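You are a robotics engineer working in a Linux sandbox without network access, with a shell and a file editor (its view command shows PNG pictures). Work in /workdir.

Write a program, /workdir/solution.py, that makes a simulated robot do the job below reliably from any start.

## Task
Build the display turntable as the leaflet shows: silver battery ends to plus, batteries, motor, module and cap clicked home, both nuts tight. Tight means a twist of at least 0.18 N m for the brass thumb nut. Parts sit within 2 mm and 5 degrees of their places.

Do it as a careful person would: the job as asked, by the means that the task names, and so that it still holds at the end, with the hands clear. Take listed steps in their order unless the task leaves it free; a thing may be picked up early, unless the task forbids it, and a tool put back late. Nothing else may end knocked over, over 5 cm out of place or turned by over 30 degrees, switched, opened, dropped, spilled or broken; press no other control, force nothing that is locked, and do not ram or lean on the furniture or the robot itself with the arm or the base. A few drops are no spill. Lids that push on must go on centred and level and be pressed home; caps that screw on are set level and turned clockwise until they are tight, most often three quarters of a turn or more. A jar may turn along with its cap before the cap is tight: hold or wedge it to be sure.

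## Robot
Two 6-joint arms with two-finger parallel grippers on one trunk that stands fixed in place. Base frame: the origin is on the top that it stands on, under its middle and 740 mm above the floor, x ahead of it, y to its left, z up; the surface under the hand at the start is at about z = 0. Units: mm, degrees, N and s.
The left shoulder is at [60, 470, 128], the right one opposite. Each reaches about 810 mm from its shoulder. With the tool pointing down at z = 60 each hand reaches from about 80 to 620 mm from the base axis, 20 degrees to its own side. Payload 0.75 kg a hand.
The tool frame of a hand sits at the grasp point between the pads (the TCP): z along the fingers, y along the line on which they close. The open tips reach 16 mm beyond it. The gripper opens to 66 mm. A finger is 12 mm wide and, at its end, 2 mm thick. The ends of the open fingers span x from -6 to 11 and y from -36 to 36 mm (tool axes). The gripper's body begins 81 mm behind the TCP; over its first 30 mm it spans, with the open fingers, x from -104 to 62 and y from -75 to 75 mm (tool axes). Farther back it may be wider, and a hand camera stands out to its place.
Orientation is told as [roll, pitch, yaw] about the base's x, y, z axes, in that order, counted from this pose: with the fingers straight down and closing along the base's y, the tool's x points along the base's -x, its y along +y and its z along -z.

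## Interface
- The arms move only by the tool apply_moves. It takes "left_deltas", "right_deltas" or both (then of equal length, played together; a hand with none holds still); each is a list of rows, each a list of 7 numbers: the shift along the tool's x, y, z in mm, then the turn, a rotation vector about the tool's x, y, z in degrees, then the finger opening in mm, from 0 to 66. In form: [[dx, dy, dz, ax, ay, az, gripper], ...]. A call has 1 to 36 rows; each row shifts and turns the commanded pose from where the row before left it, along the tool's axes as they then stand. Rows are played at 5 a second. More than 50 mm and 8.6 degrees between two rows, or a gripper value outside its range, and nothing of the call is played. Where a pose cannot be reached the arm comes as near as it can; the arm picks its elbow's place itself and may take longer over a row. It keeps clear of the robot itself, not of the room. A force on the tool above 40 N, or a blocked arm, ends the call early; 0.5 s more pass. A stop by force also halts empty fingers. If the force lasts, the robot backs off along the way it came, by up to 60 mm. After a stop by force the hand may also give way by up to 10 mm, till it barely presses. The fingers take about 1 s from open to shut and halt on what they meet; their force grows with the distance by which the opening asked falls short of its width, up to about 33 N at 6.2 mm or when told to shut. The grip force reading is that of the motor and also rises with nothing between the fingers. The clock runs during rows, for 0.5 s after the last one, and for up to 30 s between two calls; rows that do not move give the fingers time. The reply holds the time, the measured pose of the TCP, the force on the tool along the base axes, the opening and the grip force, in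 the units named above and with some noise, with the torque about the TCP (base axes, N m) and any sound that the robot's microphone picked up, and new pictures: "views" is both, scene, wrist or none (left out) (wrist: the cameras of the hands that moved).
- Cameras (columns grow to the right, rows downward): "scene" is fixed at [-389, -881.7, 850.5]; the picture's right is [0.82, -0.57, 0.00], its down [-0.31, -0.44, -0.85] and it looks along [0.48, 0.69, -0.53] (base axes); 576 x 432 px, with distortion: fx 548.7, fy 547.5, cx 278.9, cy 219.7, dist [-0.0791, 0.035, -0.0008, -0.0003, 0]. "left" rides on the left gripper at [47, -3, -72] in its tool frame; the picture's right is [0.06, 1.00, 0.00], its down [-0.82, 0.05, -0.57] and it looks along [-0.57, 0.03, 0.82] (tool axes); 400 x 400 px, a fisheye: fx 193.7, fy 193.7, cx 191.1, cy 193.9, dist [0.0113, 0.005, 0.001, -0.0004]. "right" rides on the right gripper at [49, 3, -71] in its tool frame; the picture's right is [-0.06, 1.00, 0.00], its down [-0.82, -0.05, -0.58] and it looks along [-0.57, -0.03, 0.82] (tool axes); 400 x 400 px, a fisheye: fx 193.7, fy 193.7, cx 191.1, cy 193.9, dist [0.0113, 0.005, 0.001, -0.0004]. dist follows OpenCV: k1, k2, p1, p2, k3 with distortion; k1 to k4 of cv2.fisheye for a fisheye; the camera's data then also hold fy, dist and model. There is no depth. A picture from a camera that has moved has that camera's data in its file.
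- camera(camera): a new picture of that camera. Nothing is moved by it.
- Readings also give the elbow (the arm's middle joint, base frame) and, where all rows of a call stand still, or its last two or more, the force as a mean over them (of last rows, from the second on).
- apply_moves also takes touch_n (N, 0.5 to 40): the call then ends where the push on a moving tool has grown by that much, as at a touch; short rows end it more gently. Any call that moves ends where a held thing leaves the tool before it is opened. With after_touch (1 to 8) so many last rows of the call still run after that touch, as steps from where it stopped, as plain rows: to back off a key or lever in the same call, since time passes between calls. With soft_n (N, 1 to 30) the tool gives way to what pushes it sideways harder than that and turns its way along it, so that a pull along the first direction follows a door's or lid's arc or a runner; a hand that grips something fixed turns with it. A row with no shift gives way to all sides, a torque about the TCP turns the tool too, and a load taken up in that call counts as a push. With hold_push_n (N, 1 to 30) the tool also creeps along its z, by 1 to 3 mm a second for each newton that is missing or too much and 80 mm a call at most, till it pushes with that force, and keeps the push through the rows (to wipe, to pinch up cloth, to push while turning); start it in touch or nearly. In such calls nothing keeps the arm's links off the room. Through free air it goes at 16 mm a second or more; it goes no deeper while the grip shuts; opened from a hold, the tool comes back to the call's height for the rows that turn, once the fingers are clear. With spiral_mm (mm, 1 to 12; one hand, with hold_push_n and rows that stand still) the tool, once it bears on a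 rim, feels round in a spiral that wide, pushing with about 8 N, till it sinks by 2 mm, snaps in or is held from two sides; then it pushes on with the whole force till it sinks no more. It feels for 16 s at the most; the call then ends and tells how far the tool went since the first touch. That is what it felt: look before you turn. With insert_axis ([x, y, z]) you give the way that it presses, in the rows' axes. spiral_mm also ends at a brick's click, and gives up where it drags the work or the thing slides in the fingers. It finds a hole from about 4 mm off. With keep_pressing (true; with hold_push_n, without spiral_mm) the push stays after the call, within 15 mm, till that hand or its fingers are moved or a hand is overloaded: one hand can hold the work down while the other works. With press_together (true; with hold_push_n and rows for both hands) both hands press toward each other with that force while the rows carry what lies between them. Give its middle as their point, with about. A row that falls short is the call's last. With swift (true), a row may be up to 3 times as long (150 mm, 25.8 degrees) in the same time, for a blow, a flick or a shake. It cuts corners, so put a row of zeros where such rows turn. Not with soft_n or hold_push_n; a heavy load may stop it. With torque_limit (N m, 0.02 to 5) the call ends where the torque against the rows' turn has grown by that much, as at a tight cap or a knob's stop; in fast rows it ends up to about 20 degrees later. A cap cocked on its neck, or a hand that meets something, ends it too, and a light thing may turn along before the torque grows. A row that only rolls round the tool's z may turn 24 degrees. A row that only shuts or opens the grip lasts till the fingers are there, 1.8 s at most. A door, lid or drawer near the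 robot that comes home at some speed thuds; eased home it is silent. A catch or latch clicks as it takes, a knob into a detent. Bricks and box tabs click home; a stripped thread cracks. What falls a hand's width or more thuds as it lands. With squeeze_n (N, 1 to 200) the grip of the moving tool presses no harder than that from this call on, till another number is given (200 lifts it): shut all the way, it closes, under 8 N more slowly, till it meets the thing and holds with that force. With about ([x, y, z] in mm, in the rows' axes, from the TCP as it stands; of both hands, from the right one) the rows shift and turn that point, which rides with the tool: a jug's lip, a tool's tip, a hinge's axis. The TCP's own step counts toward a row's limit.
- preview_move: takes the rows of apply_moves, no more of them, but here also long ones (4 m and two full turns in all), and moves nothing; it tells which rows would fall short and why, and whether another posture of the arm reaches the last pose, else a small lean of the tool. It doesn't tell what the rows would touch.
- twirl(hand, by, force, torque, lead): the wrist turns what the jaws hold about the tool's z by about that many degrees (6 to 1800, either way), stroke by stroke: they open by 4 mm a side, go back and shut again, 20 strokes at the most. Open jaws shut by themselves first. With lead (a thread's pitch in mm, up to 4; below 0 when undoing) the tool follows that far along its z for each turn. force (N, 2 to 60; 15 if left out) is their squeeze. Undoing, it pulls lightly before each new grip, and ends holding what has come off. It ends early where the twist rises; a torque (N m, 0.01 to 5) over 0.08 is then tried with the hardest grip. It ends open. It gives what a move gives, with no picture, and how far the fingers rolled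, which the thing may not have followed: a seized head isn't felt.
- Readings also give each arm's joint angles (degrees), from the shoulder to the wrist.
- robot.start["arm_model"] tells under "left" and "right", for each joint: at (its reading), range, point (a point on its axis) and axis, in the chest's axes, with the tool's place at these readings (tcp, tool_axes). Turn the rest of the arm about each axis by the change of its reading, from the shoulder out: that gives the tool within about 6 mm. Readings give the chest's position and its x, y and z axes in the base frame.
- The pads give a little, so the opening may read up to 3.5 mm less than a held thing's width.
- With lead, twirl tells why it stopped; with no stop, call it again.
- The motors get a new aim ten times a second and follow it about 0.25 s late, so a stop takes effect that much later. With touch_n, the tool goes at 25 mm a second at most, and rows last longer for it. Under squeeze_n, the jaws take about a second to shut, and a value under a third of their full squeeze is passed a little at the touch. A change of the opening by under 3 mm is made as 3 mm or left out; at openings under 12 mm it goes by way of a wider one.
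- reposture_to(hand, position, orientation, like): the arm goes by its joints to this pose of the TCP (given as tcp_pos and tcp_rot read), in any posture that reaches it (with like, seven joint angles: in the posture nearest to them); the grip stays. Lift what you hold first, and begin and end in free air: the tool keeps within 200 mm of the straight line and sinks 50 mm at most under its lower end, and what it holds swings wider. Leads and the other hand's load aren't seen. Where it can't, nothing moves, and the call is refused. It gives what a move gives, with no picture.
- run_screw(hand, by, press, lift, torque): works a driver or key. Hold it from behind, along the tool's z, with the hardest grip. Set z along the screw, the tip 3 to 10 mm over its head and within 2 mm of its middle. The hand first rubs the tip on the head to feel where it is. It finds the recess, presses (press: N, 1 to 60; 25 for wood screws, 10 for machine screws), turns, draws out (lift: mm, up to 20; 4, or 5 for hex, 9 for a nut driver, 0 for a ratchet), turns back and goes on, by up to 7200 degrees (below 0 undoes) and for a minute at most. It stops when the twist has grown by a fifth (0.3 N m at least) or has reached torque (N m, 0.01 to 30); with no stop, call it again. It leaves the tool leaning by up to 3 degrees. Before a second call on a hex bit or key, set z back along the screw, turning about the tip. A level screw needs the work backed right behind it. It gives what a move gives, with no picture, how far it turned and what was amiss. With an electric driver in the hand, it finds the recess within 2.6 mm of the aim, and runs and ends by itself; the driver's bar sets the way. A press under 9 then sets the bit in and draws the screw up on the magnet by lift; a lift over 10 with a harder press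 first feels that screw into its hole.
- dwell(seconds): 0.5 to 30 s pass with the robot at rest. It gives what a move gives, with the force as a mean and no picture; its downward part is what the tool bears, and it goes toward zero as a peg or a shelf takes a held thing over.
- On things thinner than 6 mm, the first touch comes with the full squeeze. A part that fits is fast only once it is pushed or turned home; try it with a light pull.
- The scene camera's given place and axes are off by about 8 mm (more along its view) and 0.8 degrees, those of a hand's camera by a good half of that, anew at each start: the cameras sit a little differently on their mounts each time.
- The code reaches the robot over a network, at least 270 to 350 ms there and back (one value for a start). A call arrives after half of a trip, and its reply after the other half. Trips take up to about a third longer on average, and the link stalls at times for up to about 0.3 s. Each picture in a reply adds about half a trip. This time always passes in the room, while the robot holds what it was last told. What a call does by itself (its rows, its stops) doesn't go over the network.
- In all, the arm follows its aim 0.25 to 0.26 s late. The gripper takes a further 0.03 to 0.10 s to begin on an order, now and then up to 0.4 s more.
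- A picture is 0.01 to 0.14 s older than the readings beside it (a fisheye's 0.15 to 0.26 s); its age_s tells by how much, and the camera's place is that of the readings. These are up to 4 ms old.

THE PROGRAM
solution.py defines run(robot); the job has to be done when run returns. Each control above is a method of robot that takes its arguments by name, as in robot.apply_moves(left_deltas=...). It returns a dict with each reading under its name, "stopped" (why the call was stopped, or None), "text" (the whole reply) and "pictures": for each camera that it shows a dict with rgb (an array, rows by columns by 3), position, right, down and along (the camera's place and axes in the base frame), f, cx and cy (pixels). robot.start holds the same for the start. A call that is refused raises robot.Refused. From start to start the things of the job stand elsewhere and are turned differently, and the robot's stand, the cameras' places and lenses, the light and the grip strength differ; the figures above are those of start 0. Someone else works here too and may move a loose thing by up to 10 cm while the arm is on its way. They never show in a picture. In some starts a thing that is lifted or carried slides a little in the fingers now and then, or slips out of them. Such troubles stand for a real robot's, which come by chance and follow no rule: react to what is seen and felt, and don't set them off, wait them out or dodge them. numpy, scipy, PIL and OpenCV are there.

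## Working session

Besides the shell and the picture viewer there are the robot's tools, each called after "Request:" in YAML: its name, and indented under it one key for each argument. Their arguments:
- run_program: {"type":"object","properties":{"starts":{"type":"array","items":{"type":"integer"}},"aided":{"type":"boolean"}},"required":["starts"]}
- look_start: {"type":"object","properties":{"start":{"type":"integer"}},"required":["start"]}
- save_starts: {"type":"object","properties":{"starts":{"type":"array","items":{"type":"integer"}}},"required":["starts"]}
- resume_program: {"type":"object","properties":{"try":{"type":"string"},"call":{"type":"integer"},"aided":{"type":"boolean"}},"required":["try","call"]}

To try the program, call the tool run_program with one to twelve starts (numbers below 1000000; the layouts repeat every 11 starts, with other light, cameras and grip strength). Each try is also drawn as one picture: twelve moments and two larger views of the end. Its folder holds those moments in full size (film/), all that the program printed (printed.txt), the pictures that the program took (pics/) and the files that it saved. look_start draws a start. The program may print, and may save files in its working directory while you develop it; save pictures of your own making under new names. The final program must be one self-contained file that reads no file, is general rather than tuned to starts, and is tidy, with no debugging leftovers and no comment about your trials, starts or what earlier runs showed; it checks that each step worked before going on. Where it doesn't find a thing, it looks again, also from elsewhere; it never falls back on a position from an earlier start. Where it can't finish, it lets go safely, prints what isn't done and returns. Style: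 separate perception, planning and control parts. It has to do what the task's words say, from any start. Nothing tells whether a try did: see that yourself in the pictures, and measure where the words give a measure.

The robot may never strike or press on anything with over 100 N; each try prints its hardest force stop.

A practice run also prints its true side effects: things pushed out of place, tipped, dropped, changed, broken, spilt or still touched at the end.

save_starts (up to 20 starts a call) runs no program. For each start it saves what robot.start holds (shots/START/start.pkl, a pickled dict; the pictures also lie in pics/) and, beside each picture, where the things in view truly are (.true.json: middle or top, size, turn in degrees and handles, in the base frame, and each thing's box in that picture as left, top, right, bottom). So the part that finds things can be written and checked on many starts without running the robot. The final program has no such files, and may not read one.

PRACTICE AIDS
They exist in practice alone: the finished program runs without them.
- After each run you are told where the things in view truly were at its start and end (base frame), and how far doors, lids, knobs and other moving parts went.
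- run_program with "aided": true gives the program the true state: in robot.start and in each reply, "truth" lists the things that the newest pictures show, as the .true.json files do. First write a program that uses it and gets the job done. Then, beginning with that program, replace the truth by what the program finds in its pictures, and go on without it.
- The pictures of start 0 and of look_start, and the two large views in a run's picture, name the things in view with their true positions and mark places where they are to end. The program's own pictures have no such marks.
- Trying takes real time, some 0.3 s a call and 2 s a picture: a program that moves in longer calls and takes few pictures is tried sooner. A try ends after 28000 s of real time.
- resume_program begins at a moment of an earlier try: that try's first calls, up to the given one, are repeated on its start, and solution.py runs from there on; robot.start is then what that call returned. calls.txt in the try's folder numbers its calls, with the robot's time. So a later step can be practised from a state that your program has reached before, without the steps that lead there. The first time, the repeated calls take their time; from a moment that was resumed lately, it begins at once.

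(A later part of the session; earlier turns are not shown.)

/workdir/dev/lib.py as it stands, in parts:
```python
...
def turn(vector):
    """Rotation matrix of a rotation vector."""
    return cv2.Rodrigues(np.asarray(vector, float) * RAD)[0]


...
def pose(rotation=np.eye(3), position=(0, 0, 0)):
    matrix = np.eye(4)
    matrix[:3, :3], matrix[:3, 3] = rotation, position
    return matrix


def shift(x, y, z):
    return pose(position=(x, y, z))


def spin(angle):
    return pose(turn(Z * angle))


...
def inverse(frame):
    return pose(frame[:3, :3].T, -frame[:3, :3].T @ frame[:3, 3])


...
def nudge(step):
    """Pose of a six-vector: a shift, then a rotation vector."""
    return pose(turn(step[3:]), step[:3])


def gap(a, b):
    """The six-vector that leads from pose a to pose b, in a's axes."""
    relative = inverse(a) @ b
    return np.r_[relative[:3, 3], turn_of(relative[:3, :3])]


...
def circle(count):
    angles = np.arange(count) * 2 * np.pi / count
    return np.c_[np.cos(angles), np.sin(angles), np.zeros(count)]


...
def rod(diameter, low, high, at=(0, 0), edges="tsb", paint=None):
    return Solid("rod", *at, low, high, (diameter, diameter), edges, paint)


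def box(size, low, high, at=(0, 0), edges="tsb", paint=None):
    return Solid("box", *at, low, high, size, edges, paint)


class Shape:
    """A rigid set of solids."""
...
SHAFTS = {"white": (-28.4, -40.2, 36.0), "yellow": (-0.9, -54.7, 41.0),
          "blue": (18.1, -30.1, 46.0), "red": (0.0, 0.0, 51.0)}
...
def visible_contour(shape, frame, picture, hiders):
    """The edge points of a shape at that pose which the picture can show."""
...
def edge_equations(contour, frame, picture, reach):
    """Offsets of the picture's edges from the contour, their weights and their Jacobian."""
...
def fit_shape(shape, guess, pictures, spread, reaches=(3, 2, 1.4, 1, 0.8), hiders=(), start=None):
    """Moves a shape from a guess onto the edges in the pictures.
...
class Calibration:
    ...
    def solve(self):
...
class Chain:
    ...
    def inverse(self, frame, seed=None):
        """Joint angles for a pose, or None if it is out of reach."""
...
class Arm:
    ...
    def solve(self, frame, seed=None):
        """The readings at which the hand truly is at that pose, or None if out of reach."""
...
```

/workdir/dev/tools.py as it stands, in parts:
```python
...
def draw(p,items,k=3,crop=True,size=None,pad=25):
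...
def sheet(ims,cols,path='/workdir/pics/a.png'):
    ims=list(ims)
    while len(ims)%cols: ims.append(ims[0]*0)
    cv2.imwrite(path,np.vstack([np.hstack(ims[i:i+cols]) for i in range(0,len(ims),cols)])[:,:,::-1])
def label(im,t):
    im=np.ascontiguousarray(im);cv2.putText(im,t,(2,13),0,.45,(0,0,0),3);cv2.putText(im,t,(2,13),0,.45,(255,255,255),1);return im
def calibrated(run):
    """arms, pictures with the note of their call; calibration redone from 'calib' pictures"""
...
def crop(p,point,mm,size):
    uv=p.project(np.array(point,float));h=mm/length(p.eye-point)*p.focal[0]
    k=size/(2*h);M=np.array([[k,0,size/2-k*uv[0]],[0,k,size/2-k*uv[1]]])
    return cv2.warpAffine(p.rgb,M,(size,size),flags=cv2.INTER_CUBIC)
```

View /workdir/pics/a.png

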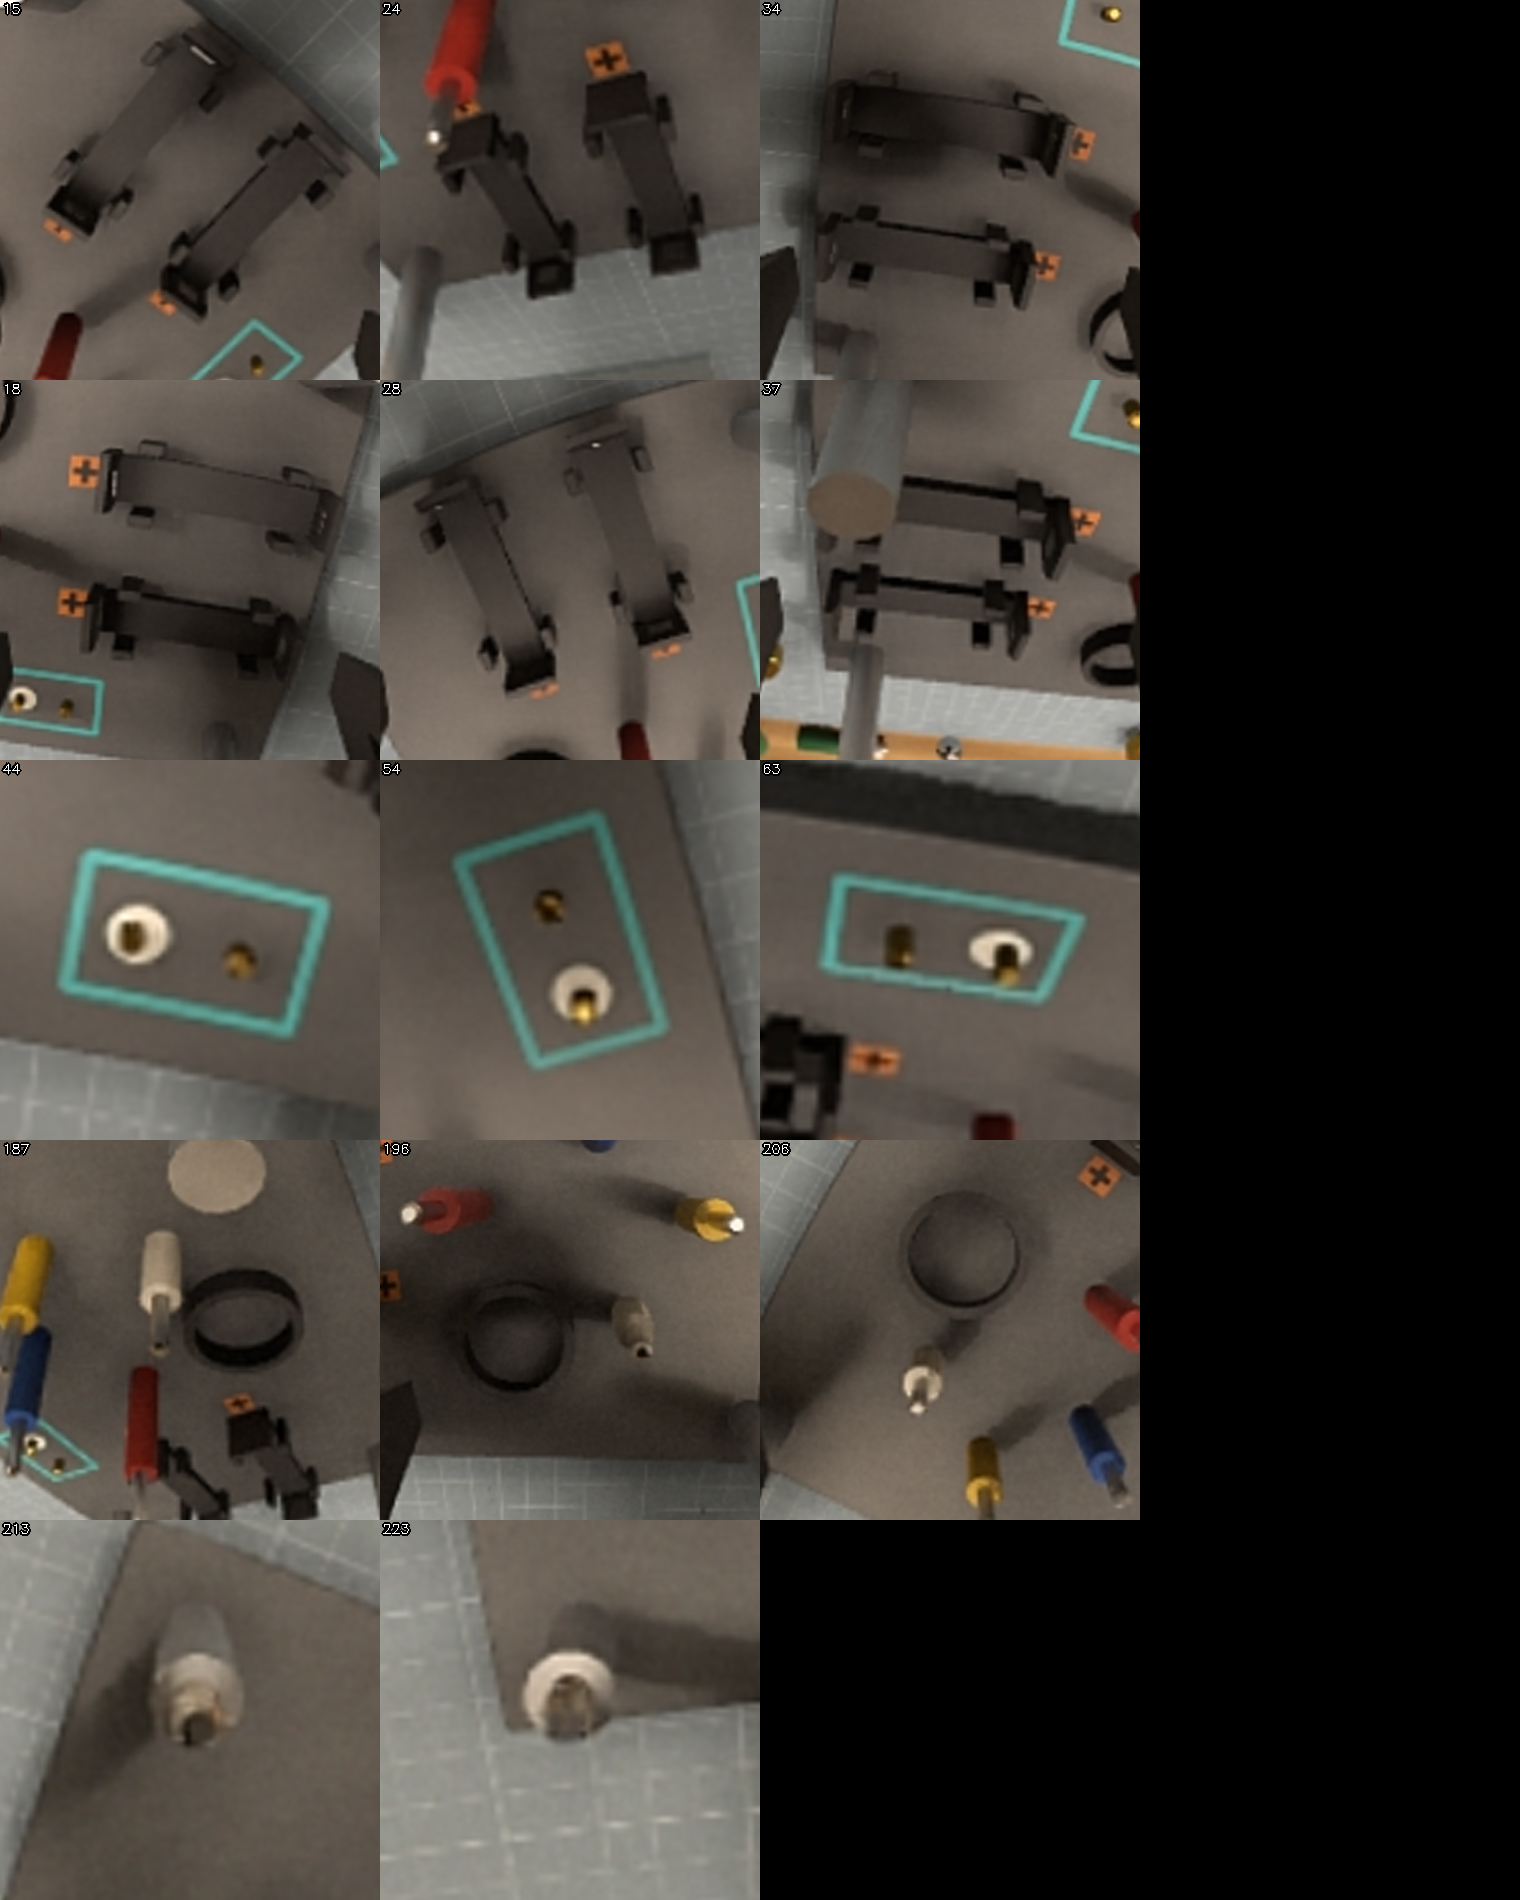

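```bash
cd /workdir/dev && cat > t18.py <<'E'
from tools import *
import sys
arms,P=calibrated('012')
ims=[]
for name,mm,pick in(('red drive gear',42,slice(1,12,2)),('round motor',24,slice(1,12,2)),('silver centre cap',22,slice(1,12,2)),('black platter',32,slice(1,12,2)),('clear top plate',70,slice(1,12,2))):
    r=[label(crop(p,np.array(p.thing['centre'])+(0,0,-15 if 'red' in name else 0),mm,260),str(p.n)) for p in P if p.tag=='part' and p.thing['name']==name][pick][:6]
    ims+=r+[r[0]*0]*(6-len(r))
for s,w in((13,'nut'),(20,'nut')):
    arms,P=calibrated(f'010_start{s}')
    r=[label(crop(p,p.thing['centre'],24,260),str(p.n)) for p in P if p.tag=='part' and w in p.thing['name'] and p.thing['tilt']>10][:6]
    ims+=r+[r[0]*0]*(6-len(r))
sheet(ims,6)
E
python3 t18.py
```

```text
(no output)
```

View /workdir/pics/a.png

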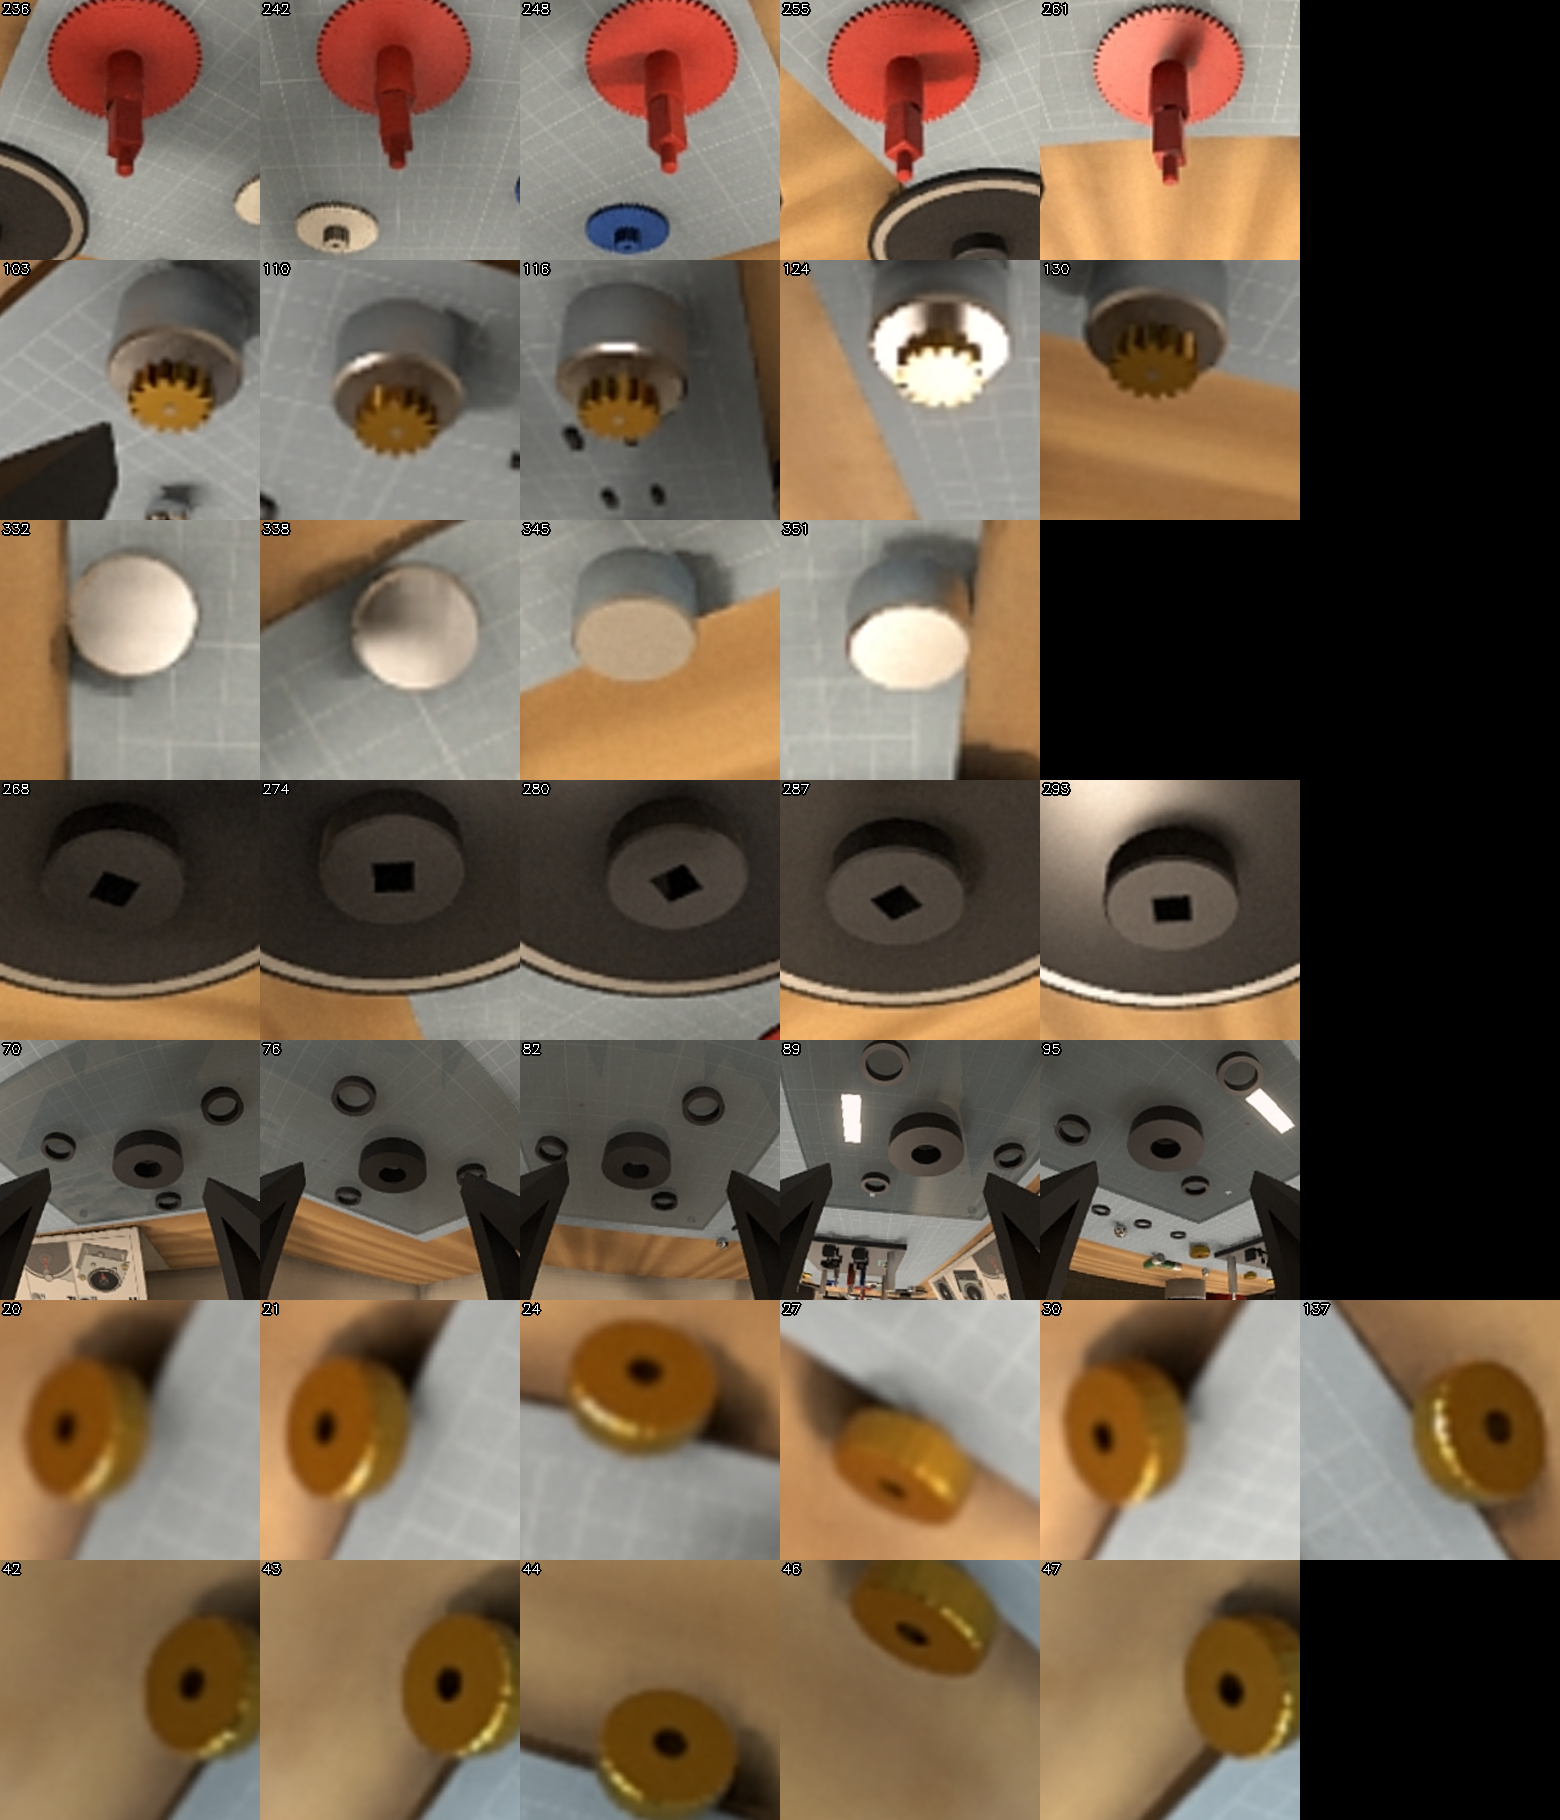

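```bash
cd /workdir/dev && cat > ba2.py <<'E'
"""generic bundle adjustment of a Shape's dimensions. build(params)->list of solids"""
from tools import *
def ba(build,p0,sigma,instances,spread,reaches=(2,1.5,1.2,1,1,.8,.8),cam=(.35,.12),verbose=True,spacing=1.5):
    names=list(p0);p=np.array([p0[n] for n in names],float);start=p.copy();sig=np.array([sigma.get(n,sigma['*']) for n in names])
    frames=[[f.copy() for _ in ps] for f,ps in instances];poses=[f.copy() for f,ps in instances]
    for reach in reaches:
        solids=build(dict(zip(names,p)));shape=Shape(solids,spacing)
        C=np.array([s.centre for s in solids]);H=np.array([s.half for s in solids]);dC=[];dH=[]
        for k in range(len(p)):
            s2=build(dict(zip(names,p+1e-3*np.eye(len(p))[k])))
            dC.append((np.array([s.centre for s in s2])-C)/1e-3);dH.append((np.array([s.half for s in s2])-H)/1e-3)
        dC,dH=np.array(dC),np.array(dH)
        n=len(p);A=np.diag(1/sig**2);b=(start-p)/sig**2;keep=[];sc=np.zeros((len(solids),2))
        for i,(f0,ps) in enumerate(instances):
            m=6+6*len(ps);M=np.zeros((n+m,n+m));v=np.zeros(n+m)
            Pr=np.diag(1/np.square(spread,dtype=float));M[n:n+6,n:n+6]+=Pr;v[n:n+6]-=Pr@gap(f0,poses[i])
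            for j,pic in enumerate(ps):
                fr=frames[i][j];c=visible_contour(shape,fr,pic,());o=n+6+6*j
                Q=np.diag(1/np.square([cam[0]]*3+[cam[1]*2]*3));g=gap(poses[i],fr)
                M[o:o+6,o:o+6]+=Q;M[n:n+6,n:n+6]+=Q;M[o:o+6,n:n+6]-=Q;M[n:n+6,o:o+6]-=Q;v[o:o+6]-=Q@g;v[n:n+6]+=Q@g
                if len(c[0])<6: continue
                off,w,J=edge_equations(c,fr,pic,reach);own=c[3]
                np.add.at(sc,own,np.c_[w,np.ones(len(w))])
                u=(c[0]-C[own])/H[own];Jp=np.einsum('kni,ni->nk',dC[:,own]+dH[:,own]*u,J[:,:3])
                idx=np.r_[0:n,o:o+6];JJ=np.c_[Jp,J];w=w/max(reach,1)**2
                M[np.ix_(idx,idx)]+=JJ.T*w@JJ;v[idx]+=JJ.T*w@off
            S=np.linalg.solve(M[n:,n:],np.c_[M[n:,:n],v[n:]]);A+=M[:n,:n]-M[:n,n:]@S[:,:n];b+=v[:n]-M[:n,n:]@S[:,n];keep.append(S)
        dp=np.linalg.solve(A,b);p=p+dp
        for i,S in enumerate(keep):
            d=S[:,n]-S[:,:n]@dp;poses[i]=poses[i]@nudge(d[:6])
            for j in range(len(frames[i])): frames[i][j]=frames[i][j]@nudge(d[6+6*j:12+6*j])
    if verbose:
        sd=np.sqrt(np.diag(np.linalg.inv(A)));print(' '.join(f'{a}={b:.2f}({c:.2f})' for a,b,c in zip(names,p,sd)));print('  found per solid',sc[:,0]/(sc[:,1]+1e-9))
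    return dict(zip(names,p)),poses,frames,shape
E
cat > t19.py <<'E'
from ba2 import *
def build(p):
    s=[box((p['W'],p['L']),10,p['deck'],edges='tsbo'),box((p['sw'],p['sl']),p['mz'],p['mz'],(p['sx'],p['sy']),'t'),box((p['sw']-p['sb'],p['sl']-p['sb']),p['mz'],p['mz'],(p['sx'],p['sy']),'t'),
       rod(p['dot'],p['mz'],p['mz'],(p['sx'],p['doty']),'t'),rod(p['ro'],16,p['rz'],(p['rx'],p['ry']),'t'),rod(p['ri'],p['rz'],p['rz'],(p['rx'],p['ry']),'t')]
    for k in('b1','b2'):
        s+=[box((p['pad'],p['pad']),p['mz'],p['mz'],(p[k],p['pady']),'t'),box((p['bedw'],50),16,p['bedz'],(p[k],p['by']),'t')]
        s+=[box((p['ww'],p['wt']),16,p['wz'],(p[k],p['by']+d*p['wy']),'ts') for d in(1,-1)]
        s+=[box((p['ct'],p['cl']),16,p['cz'],(p[k]+e*p['cx'],p['by']+d*p['cy']),'ts') for d in(1,-1) for e in(1,-1)]
    for k in'wybr':
        s+=[rod(p['sl_d'],16,p[k+'z'],(p[k+'x_'],p[k+'y_'])),rod(p['pin'],p[k+'z'],p[k+'z']+p[k+'h'],(p[k+'x_'],p[k+'y_']),'ts')]
    for a,b in itertools.product((1,-1),repeat=2):
        s.append(rod(p['post'],16,p['pz'],(a*p['px'],b*p['py']),'ts'))
        if a*b<0: s.append(rod(p['stud'],p['pz'],p['stz'],(a*p['px'],b*p['py']),'ts'))
    s+=[rod(4,16,p['mpz'],(p['sx'],p['sy']+d*8),'ts') for d in(1,-1)]
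    return s
p0=dict(W=151,L=191,deck=15,sw=23.4,sl=37,sb=4,sx=54,sy=20,mz=16.3,dot=9,doty=11.8,ro=32,ri=27,rz=22,rx=-36.2,ry=-10.5,pad=8.8,pady=26.5,b1=18,b2=-20,bedw=12,bedz=18,by=60,ww=14,wt=3,wz=30,wy=27,ct=2.5,cl=6,cz=27,cx=8.5,cy=17,
 sl_d=8.8,pin=4,post=11.8,pz=65.5,px=58,py=78,stud=6,stz=80,mpz=22)
for k,v in zip('wybr',SHAFTS.values()): p0.update({k+'x_':v[0],k+'y_':v[1],k+'z':v[2],k+'h':15})
inst=[]
for run in('012','010_start20','010_start19','010_start14','010_start21'):
    arms,P=calibrated(run)
    for side,a in arms.items():
        ch=a.calibration.chassis
        ps=[p for p in P if p.side==side and (p.tag=='calib' or (p.tag=='part' and p.thing['name'] in('clips','socket','ring','stud')))]
        inst.append((ch,ps))
p,poses,frames,shape=ba(build,p0,{'*':2,'rx_':.01,'ry_':.01,'sb':1},inst,(3,3,3,.3,.3,1),reaches=(2,2,1.5,1.5,1.2,1,1,.8,.8,.8),cam=(.4,.06),spacing=2)
print([f[2,3].round(1) for f in poses])
ps=inst[0][1];sel=[i for i,q in enumerate(ps) if q.tag=='part']
ims=[draw(ps[i],[(shape,frames[0][i])],k=4,crop=False)[:800,400:1200] for i in sel[3:12:4]]
ps=inst[1][1];sel=[i for i,q in enumerate(ps) if q.tag=='part']
ims+=[draw(ps[i],[(shape,frames[1][i])],k=4,crop=False)[100:900,400:1200] for i in sel[1:2]]
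sheet(ims,2)
E
time python3 t19.py
```

```text
W=150.21(0.09) L=190.23(0.12) deck=15.24(0.09) sw=22.92(0.04) sl=36.57(0.05) sb=0.01(0.04) sx=53.94(0.03) sy=19.76(0.02) mz=16.55(0.08) dot=8.90(0.07) doty=11.63(0.05) ro=32.22(0.07) ri=23.73(0.08) rz=50.97(0.10) rx=-33.62(0.04) ry=-10.59(0.04) pad=8.66(0.04) pady=26.59(0.04) b1=17.93(0.02) b2=-19.93(0.02) bedw=12.79(0.03) bedz=19.97(0.09) by=61.02(0.04) ww=14.63(0.04) wt=0.09(0.03) wz=32.32(0.09) wy=28.93(0.02) ct=-0.10(0.02) cl=5.49(0.05) cz=27.37(0.10) cx=10.79(0.01) cy=18.04(0.03) sl_d=8.82(0.02) pin=2.99(0.02) post=11.73(0.02) pz=65.25(0.09) px=58.00(0.04) py=78.01(0.05) stud=5.32(0.04) stz=78.89(0.10) mpz=22.54(0.11) wx_=-28.44(0.03) wy_=-40.09(0.03) wh=19.52(0.10) yx_=-1.00(0.02) yy_=-54.52(0.04) yz=41.21(0.12) yh=15.81(0.12) bx_=18.00(0.02) by_=-30.01(0.03) bz=46.28(0.12) bh=15.64(0.12) rx_=-0.00(0.01) ry_=-0.01(0.01) rh=15.76(0.10)
  found per solid [0.75 0.77 0.77 0.8  0.12 0.15 0.71 0.52 0.54 0.46 0.49 0.44 0.42 0.41 0.7  0.52 0.54 0.49 0.49 0.48 0.43 0.46 0.52 0.6  0.64 0.6  0.65 0.55 0.64 0.53 0.53 0.58 0.57 0.5  0.57 0.67 0.36 0.49]
[np.float64(0.4), np.float64(0.2), np.float64(0.5), np.float64(0.4), np.float64(0.5), np.float64(0.4), np.float64(0.4), np.float64(0.4), np.float64(0.4), np.float64(0.4)]
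real	0m41.499s
user	1m2.386s
sys	0m0.853s
```

View /workdir/pics/a.png

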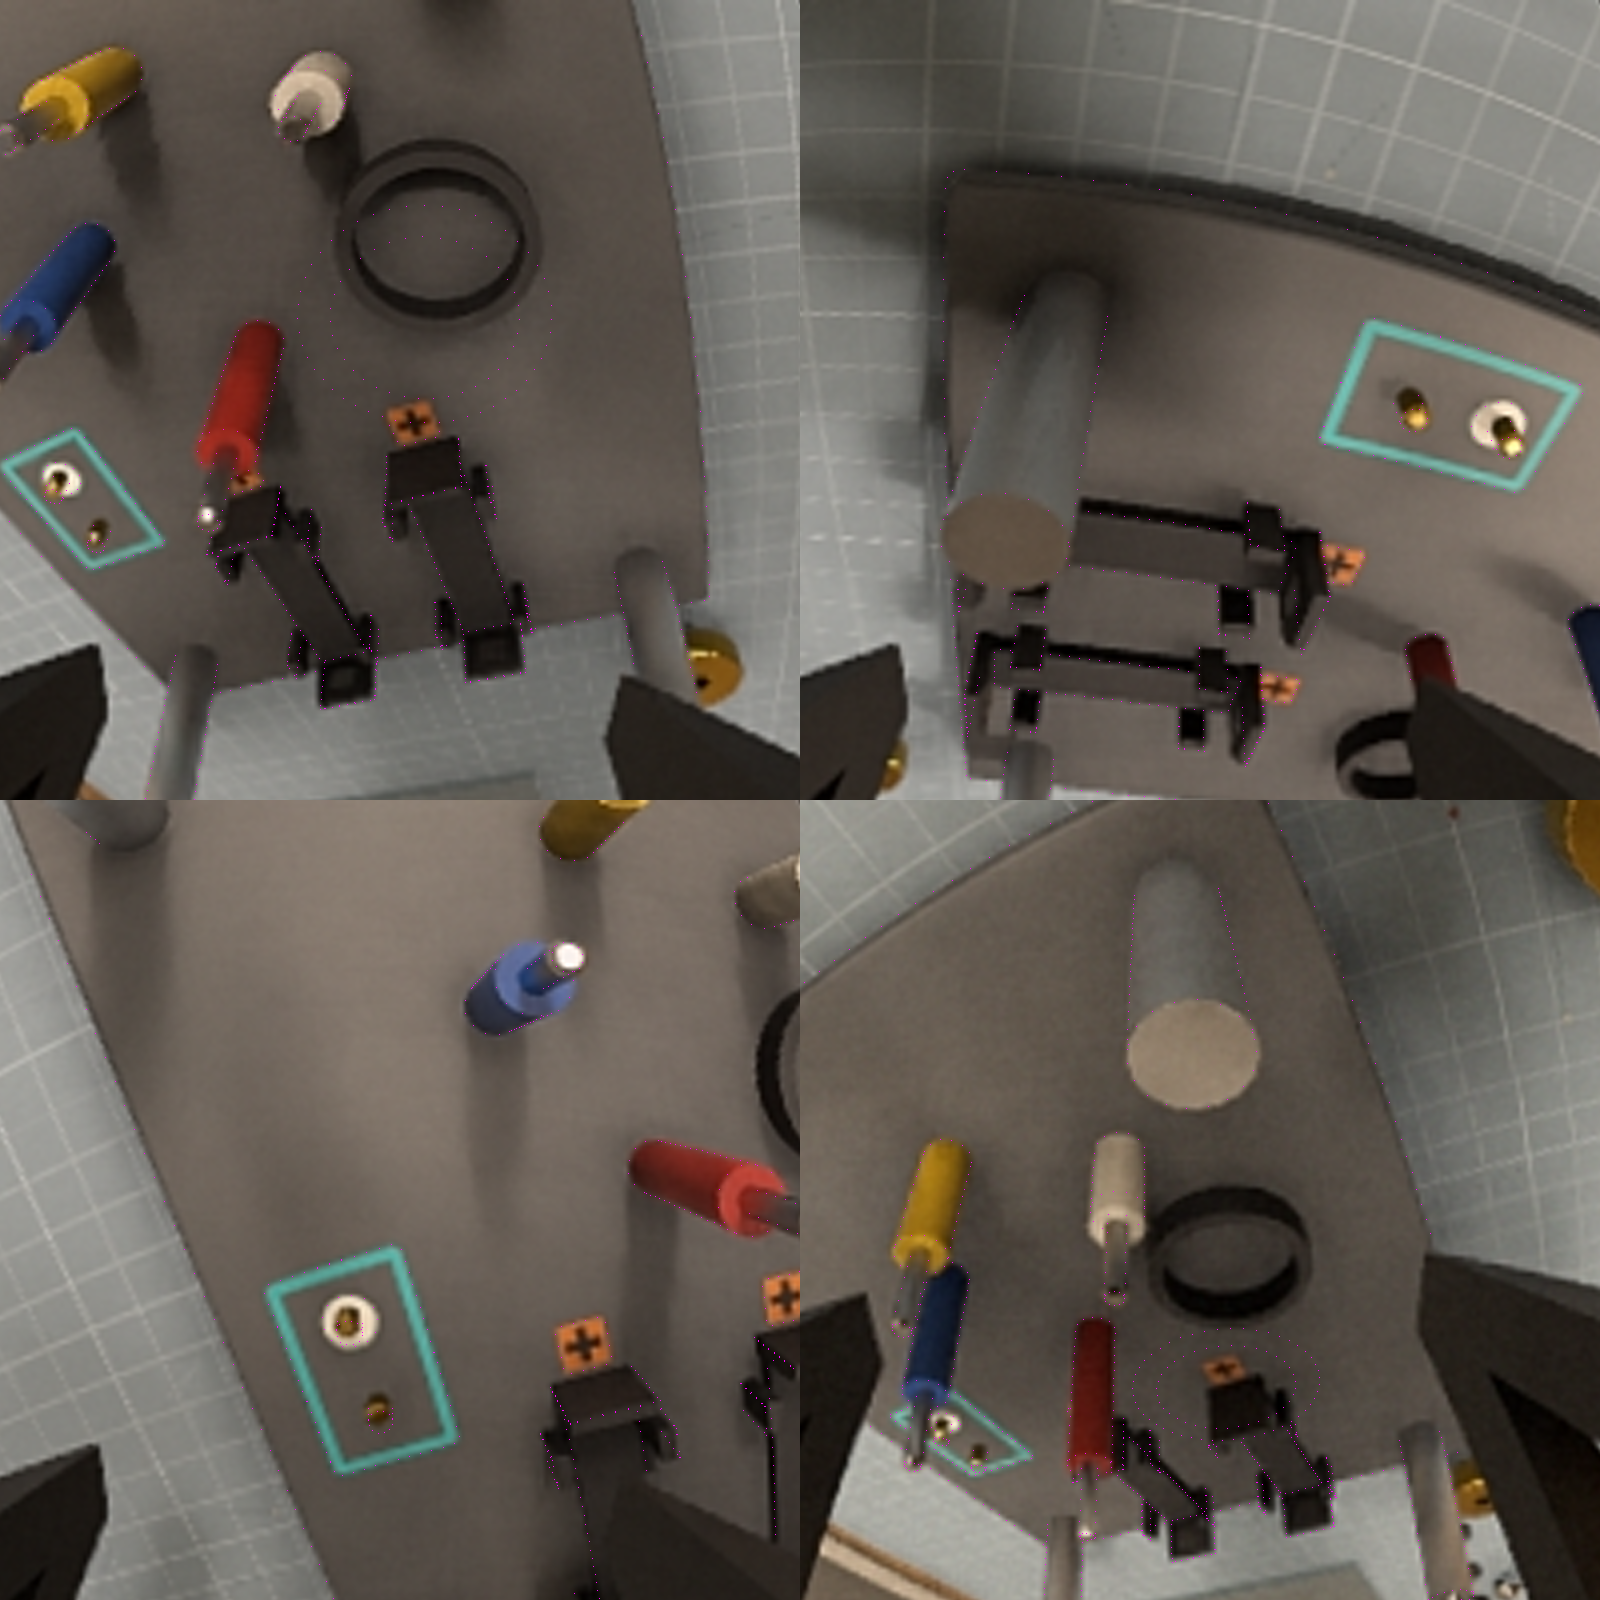

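```bash
cd /workdir/dev && sed -i "s/p\['rz'\]/p['ringz']/g; s/rz=22,/ringz=22,/; s/p\['wz'\]/p['wallz']/g; s/wz=30,wy=27/wallz=32,wy=27.5/; s/'sb':1}/'sb':.01,'wt':.01,'ct':.01}/; s/by=60/by=61/; s/bedz=18/bedz=20/; s/cx=8.5,cy=17/cx=9.5,cy=18/; s/rx=-36.2,ry=-10.5/rx=-36,ry=-10/" t19.py && sed -i "s/(3,3,3,.3,.3,1)/(3,3,.01,.3,.3,1)/" t19.py && (OMP_NUM_THREADS=1 python3 t19.py > t19.out &) ; cat > t20.py <<'E'
from ba2 import *
import sys
TRUE={0:(313,110),1:(363,110),7:(363,110),8:(363,110),9:(363,110),2:(363,10),5:(363,10),3:(313,-40),6:(313,-40),10:(313,-40),4:(313,60)}
DATA={}
for s,run in [(15,'012')]+[(s,f'010_start{s}') for s in range(12,22)]:
    arms,P=calibrated(run)
    for p in P:
        if p.tag=='part' and 'size' in p.thing:
            t=p.thing;F=arms[p.side].calibration.chassis@inverse(shift(*TRUE[s%11],0))
            DATA.setdefault((t['name'],run,tuple(t['centre'])),(t,F,[]))[2].append(p)
def instances(word,shape,turn0=0,lying=False,limit=12):
    out=[]
    for (name,run,c),(t,F,ps) in DATA.items():
        if word in name and len(ps)>=4 and (t['tilt']==0):
            g=F@shift(c[0],c[1],t['foot_top_z'][0])@spin(t['yaw']+turn0)
            if lying: g=g@shift(0,0,7)@pose(turn(Y*90))
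            f=fit_shape(shape,g,ps,(3,3,3,.5,.5,3) if not lying else (3,3,3,3,1,1),(4,3,2,1.4,1))
            out.append((f.pose,ps,f.score,gap(g,f.pose)))
    print(word,[round(o[2],2) for o in out])
    return [o[:2] for o in sorted(out,key=lambda o:-o[2]-len(o[1])/20)[:limit]]
M={
'gear':(lambda p:[rod(p['D'],0,p['h'],edges='tbo'),rod(p['d'],p['h'],p['H'],edges='t'),rod(p['bore'],p['H'],p['H'],edges='t')],dict(D=46,h=4,d=14,H=14,bore=4)),
'red drive':(lambda p:[rod(p['D'],0,p['h'],edges='tbo'),rod(p['d'],p['h'],p['z1'],edges='ts'),box((p['sq'],p['sq']),p['z1'],p['z2'],edges='ts'),rod(p['pin'],p['z2'],p['H'],edges='ts')],dict(D=54,h=4,d=12,z1=29,sq=8,z2=51,pin=4,H=58)),
'nut':(lambda p:[rod(p['D'],p['z0'],p['H']),rod(p['bore'],p['H'],p['H'],edges='t')],dict(D=26,z0=3,H=13,bore=6)),
'motor':(lambda p:[rod(p['D'],0,p['h']),rod(p['d'],p['h'],p['H'],edges='t')],dict(D=25,h=18,d=14,H=24.5)),
'module':(lambda p:[box((p['L'],p['W']),0,p['h']),rod(p['d'],p['h'],p['H'],(p['x'],0),'t')],dict(L=32,W=18,h=15,d=10,H=17,x=9)),
'cap':(lambda p:[rod(p['D'],0,p['H'])],dict(D=22,H=13)),
'battery':(lambda p:[rod(p['D'],p['a'],p['m']),rod(p['D'],p['m'],p['b'],edges='ts')],dict(D=14,a=-25,m=10,b=24)),
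'platter':(lambda p:[rod(p['D'],0,p['h'],edges='tbo'),rod(p['o'],p['h'],p['h'],edges='t'),rod(p['i'],p['h'],p['h'],edges='t'),rod(p['hub'],p['h'],p['H'],edges='t'),box((p['sq'],p['sq']),p['H'],p['H'],edges='t')],dict(D=140,h=6,o=134,i=120,hub=34,H=17,sq=9)),
'plate':(lambda p:[box((p['L'],p['W']),0,p['h'],edges='tbo'),rod(p['boss'],p['h'],p['H'],edges='tb'),rod(p['bore'],p['H'],p['H'],edges='t')]+[rod(p['ro'],p['h'],p['rz'],p['R']*circle(12)[k,:2],'t') for k in(3,7,11)]+[rod(p['ri'],p['rz'],p['rz'],p['R']*circle(12)[k,:2],'t') for k in(3,7,11)]+[rod(p['hole'],p['h'],p['h'],(d*p['hx'],d*p['hy']),'t') for d in(1,-1)],dict(L=190,W=150,h=3,boss=34,H=15,bore=13,ro=17,ri=13,rz=7,R=48,hole=7,hx=78,hy=58)),
}
if __name__=='__main__':
  ims=[]
  for w in sys.argv[1].split(','):
    build,p0=M[w.split('/')[-1]];word=w.split('/')[0];sh=Shape(build(p0))
    inst=instances(word,sh,lying=word=='battery')
    p,poses,frames,shape=ba(build,p0,{'*':1.5},inst,(3,3,1.5,.3,.3,5) if word!='battery' else (1.5,3,3,5,1,1))
    print('  z',np.array([f[2,3] for f in poses]).round(1))
    ims+=[draw(inst[i][1][j],[(shape,frames[i][j])],k=6,size=300,pad=6) for i,j in((0,0),(0,1),(0,-1),(1,1),(1,-1))]
  sheet(ims,5,'/workdir/pics/b.png')
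E
OMP_NUM_THREADS=1 python3 t20.py 'white/gear,yellow/gear,blue/gear,red drive,nut,motor,module,cap,battery,platter,plate'; cat t19.out
```

```text
W=150.47(0.07) L=190.58(0.09) deck=15.28(0.08) sw=22.58(0.03) sl=36.26(0.04) sb=4.03(0.01) sx=54.01(0.03) sy=19.73(0.02) mz=16.61(0.07) dot=8.90(0.07) doty=11.64(0.05) ro=29.43(0.04) ri=29.22(0.04) ringz=21.47(0.07) rx=-36.47(0.02) ry=-9.73(0.02) pad=8.68(0.04) pady=26.62(0.03) b1=17.94(0.02) b2=-19.97(0.02) bedw=12.80(0.03) bedz=20.07(0.07) by=61.12(0.03) ww=14.61(0.03) wt=2.96(0.01) wallz=32.52(0.07) wy=27.81(0.02) ct=2.52(0.01) cl=6.31(0.04) cz=27.63(0.08) cx=9.35(0.01) cy=18.09(0.02) sl_d=8.83(0.02) pin=2.98(0.02) post=11.74(0.02) pz=65.46(0.06) px=58.06(0.02) py=78.08(0.03) stud=5.34(0.04) stz=79.17(0.07) mpz=22.50(0.10) wx_=-28.45(0.02) wy_=-40.05(0.03) wz=36.42(0.12) wh=15.80(0.13) yx_=-1.00(0.02) yy_=-54.56(0.03) yz=41.44(0.11) yh=15.91(0.12) bx_=18.02(0.02) by_=-30.04(0.02) bz=46.49(0.11) bh=15.69(0.12) rx_=-0.00(0.01) ry_=-0.01(0.01) rz=51.47(0.11) rh=15.42(0.12)
  found per solid [0.75 0.78 0.74 0.8  0.6  0.6  0.7  0.54 0.51 0.47 0.44 0.38 0.42 0.38 0.7  0.53 0.53 0.48 0.41 0.42 0.41 0.43 0.61 0.61 0.64 0.6  0.65 0.55 0.64 0.53 0.53 0.58 0.57 0.5  0.56 0.67 0.38 0.5 ]
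[np.float64(0.0), np.float64(-0.0), np.float64(0.0), np.float64(0.0), np.float64(0.0), np.float64(0.0), np.float64(-0.0), np.float64(-0.0), np.float64(-0.0), np.float64(-0.0)]bash:  2369 Killed                     OMP_NUM_THREADS=1 python3 t20.py 'white/gear,yellow/gear,blue/gear,red drive,nut,motor,module,cap,battery,platter,plate'
```

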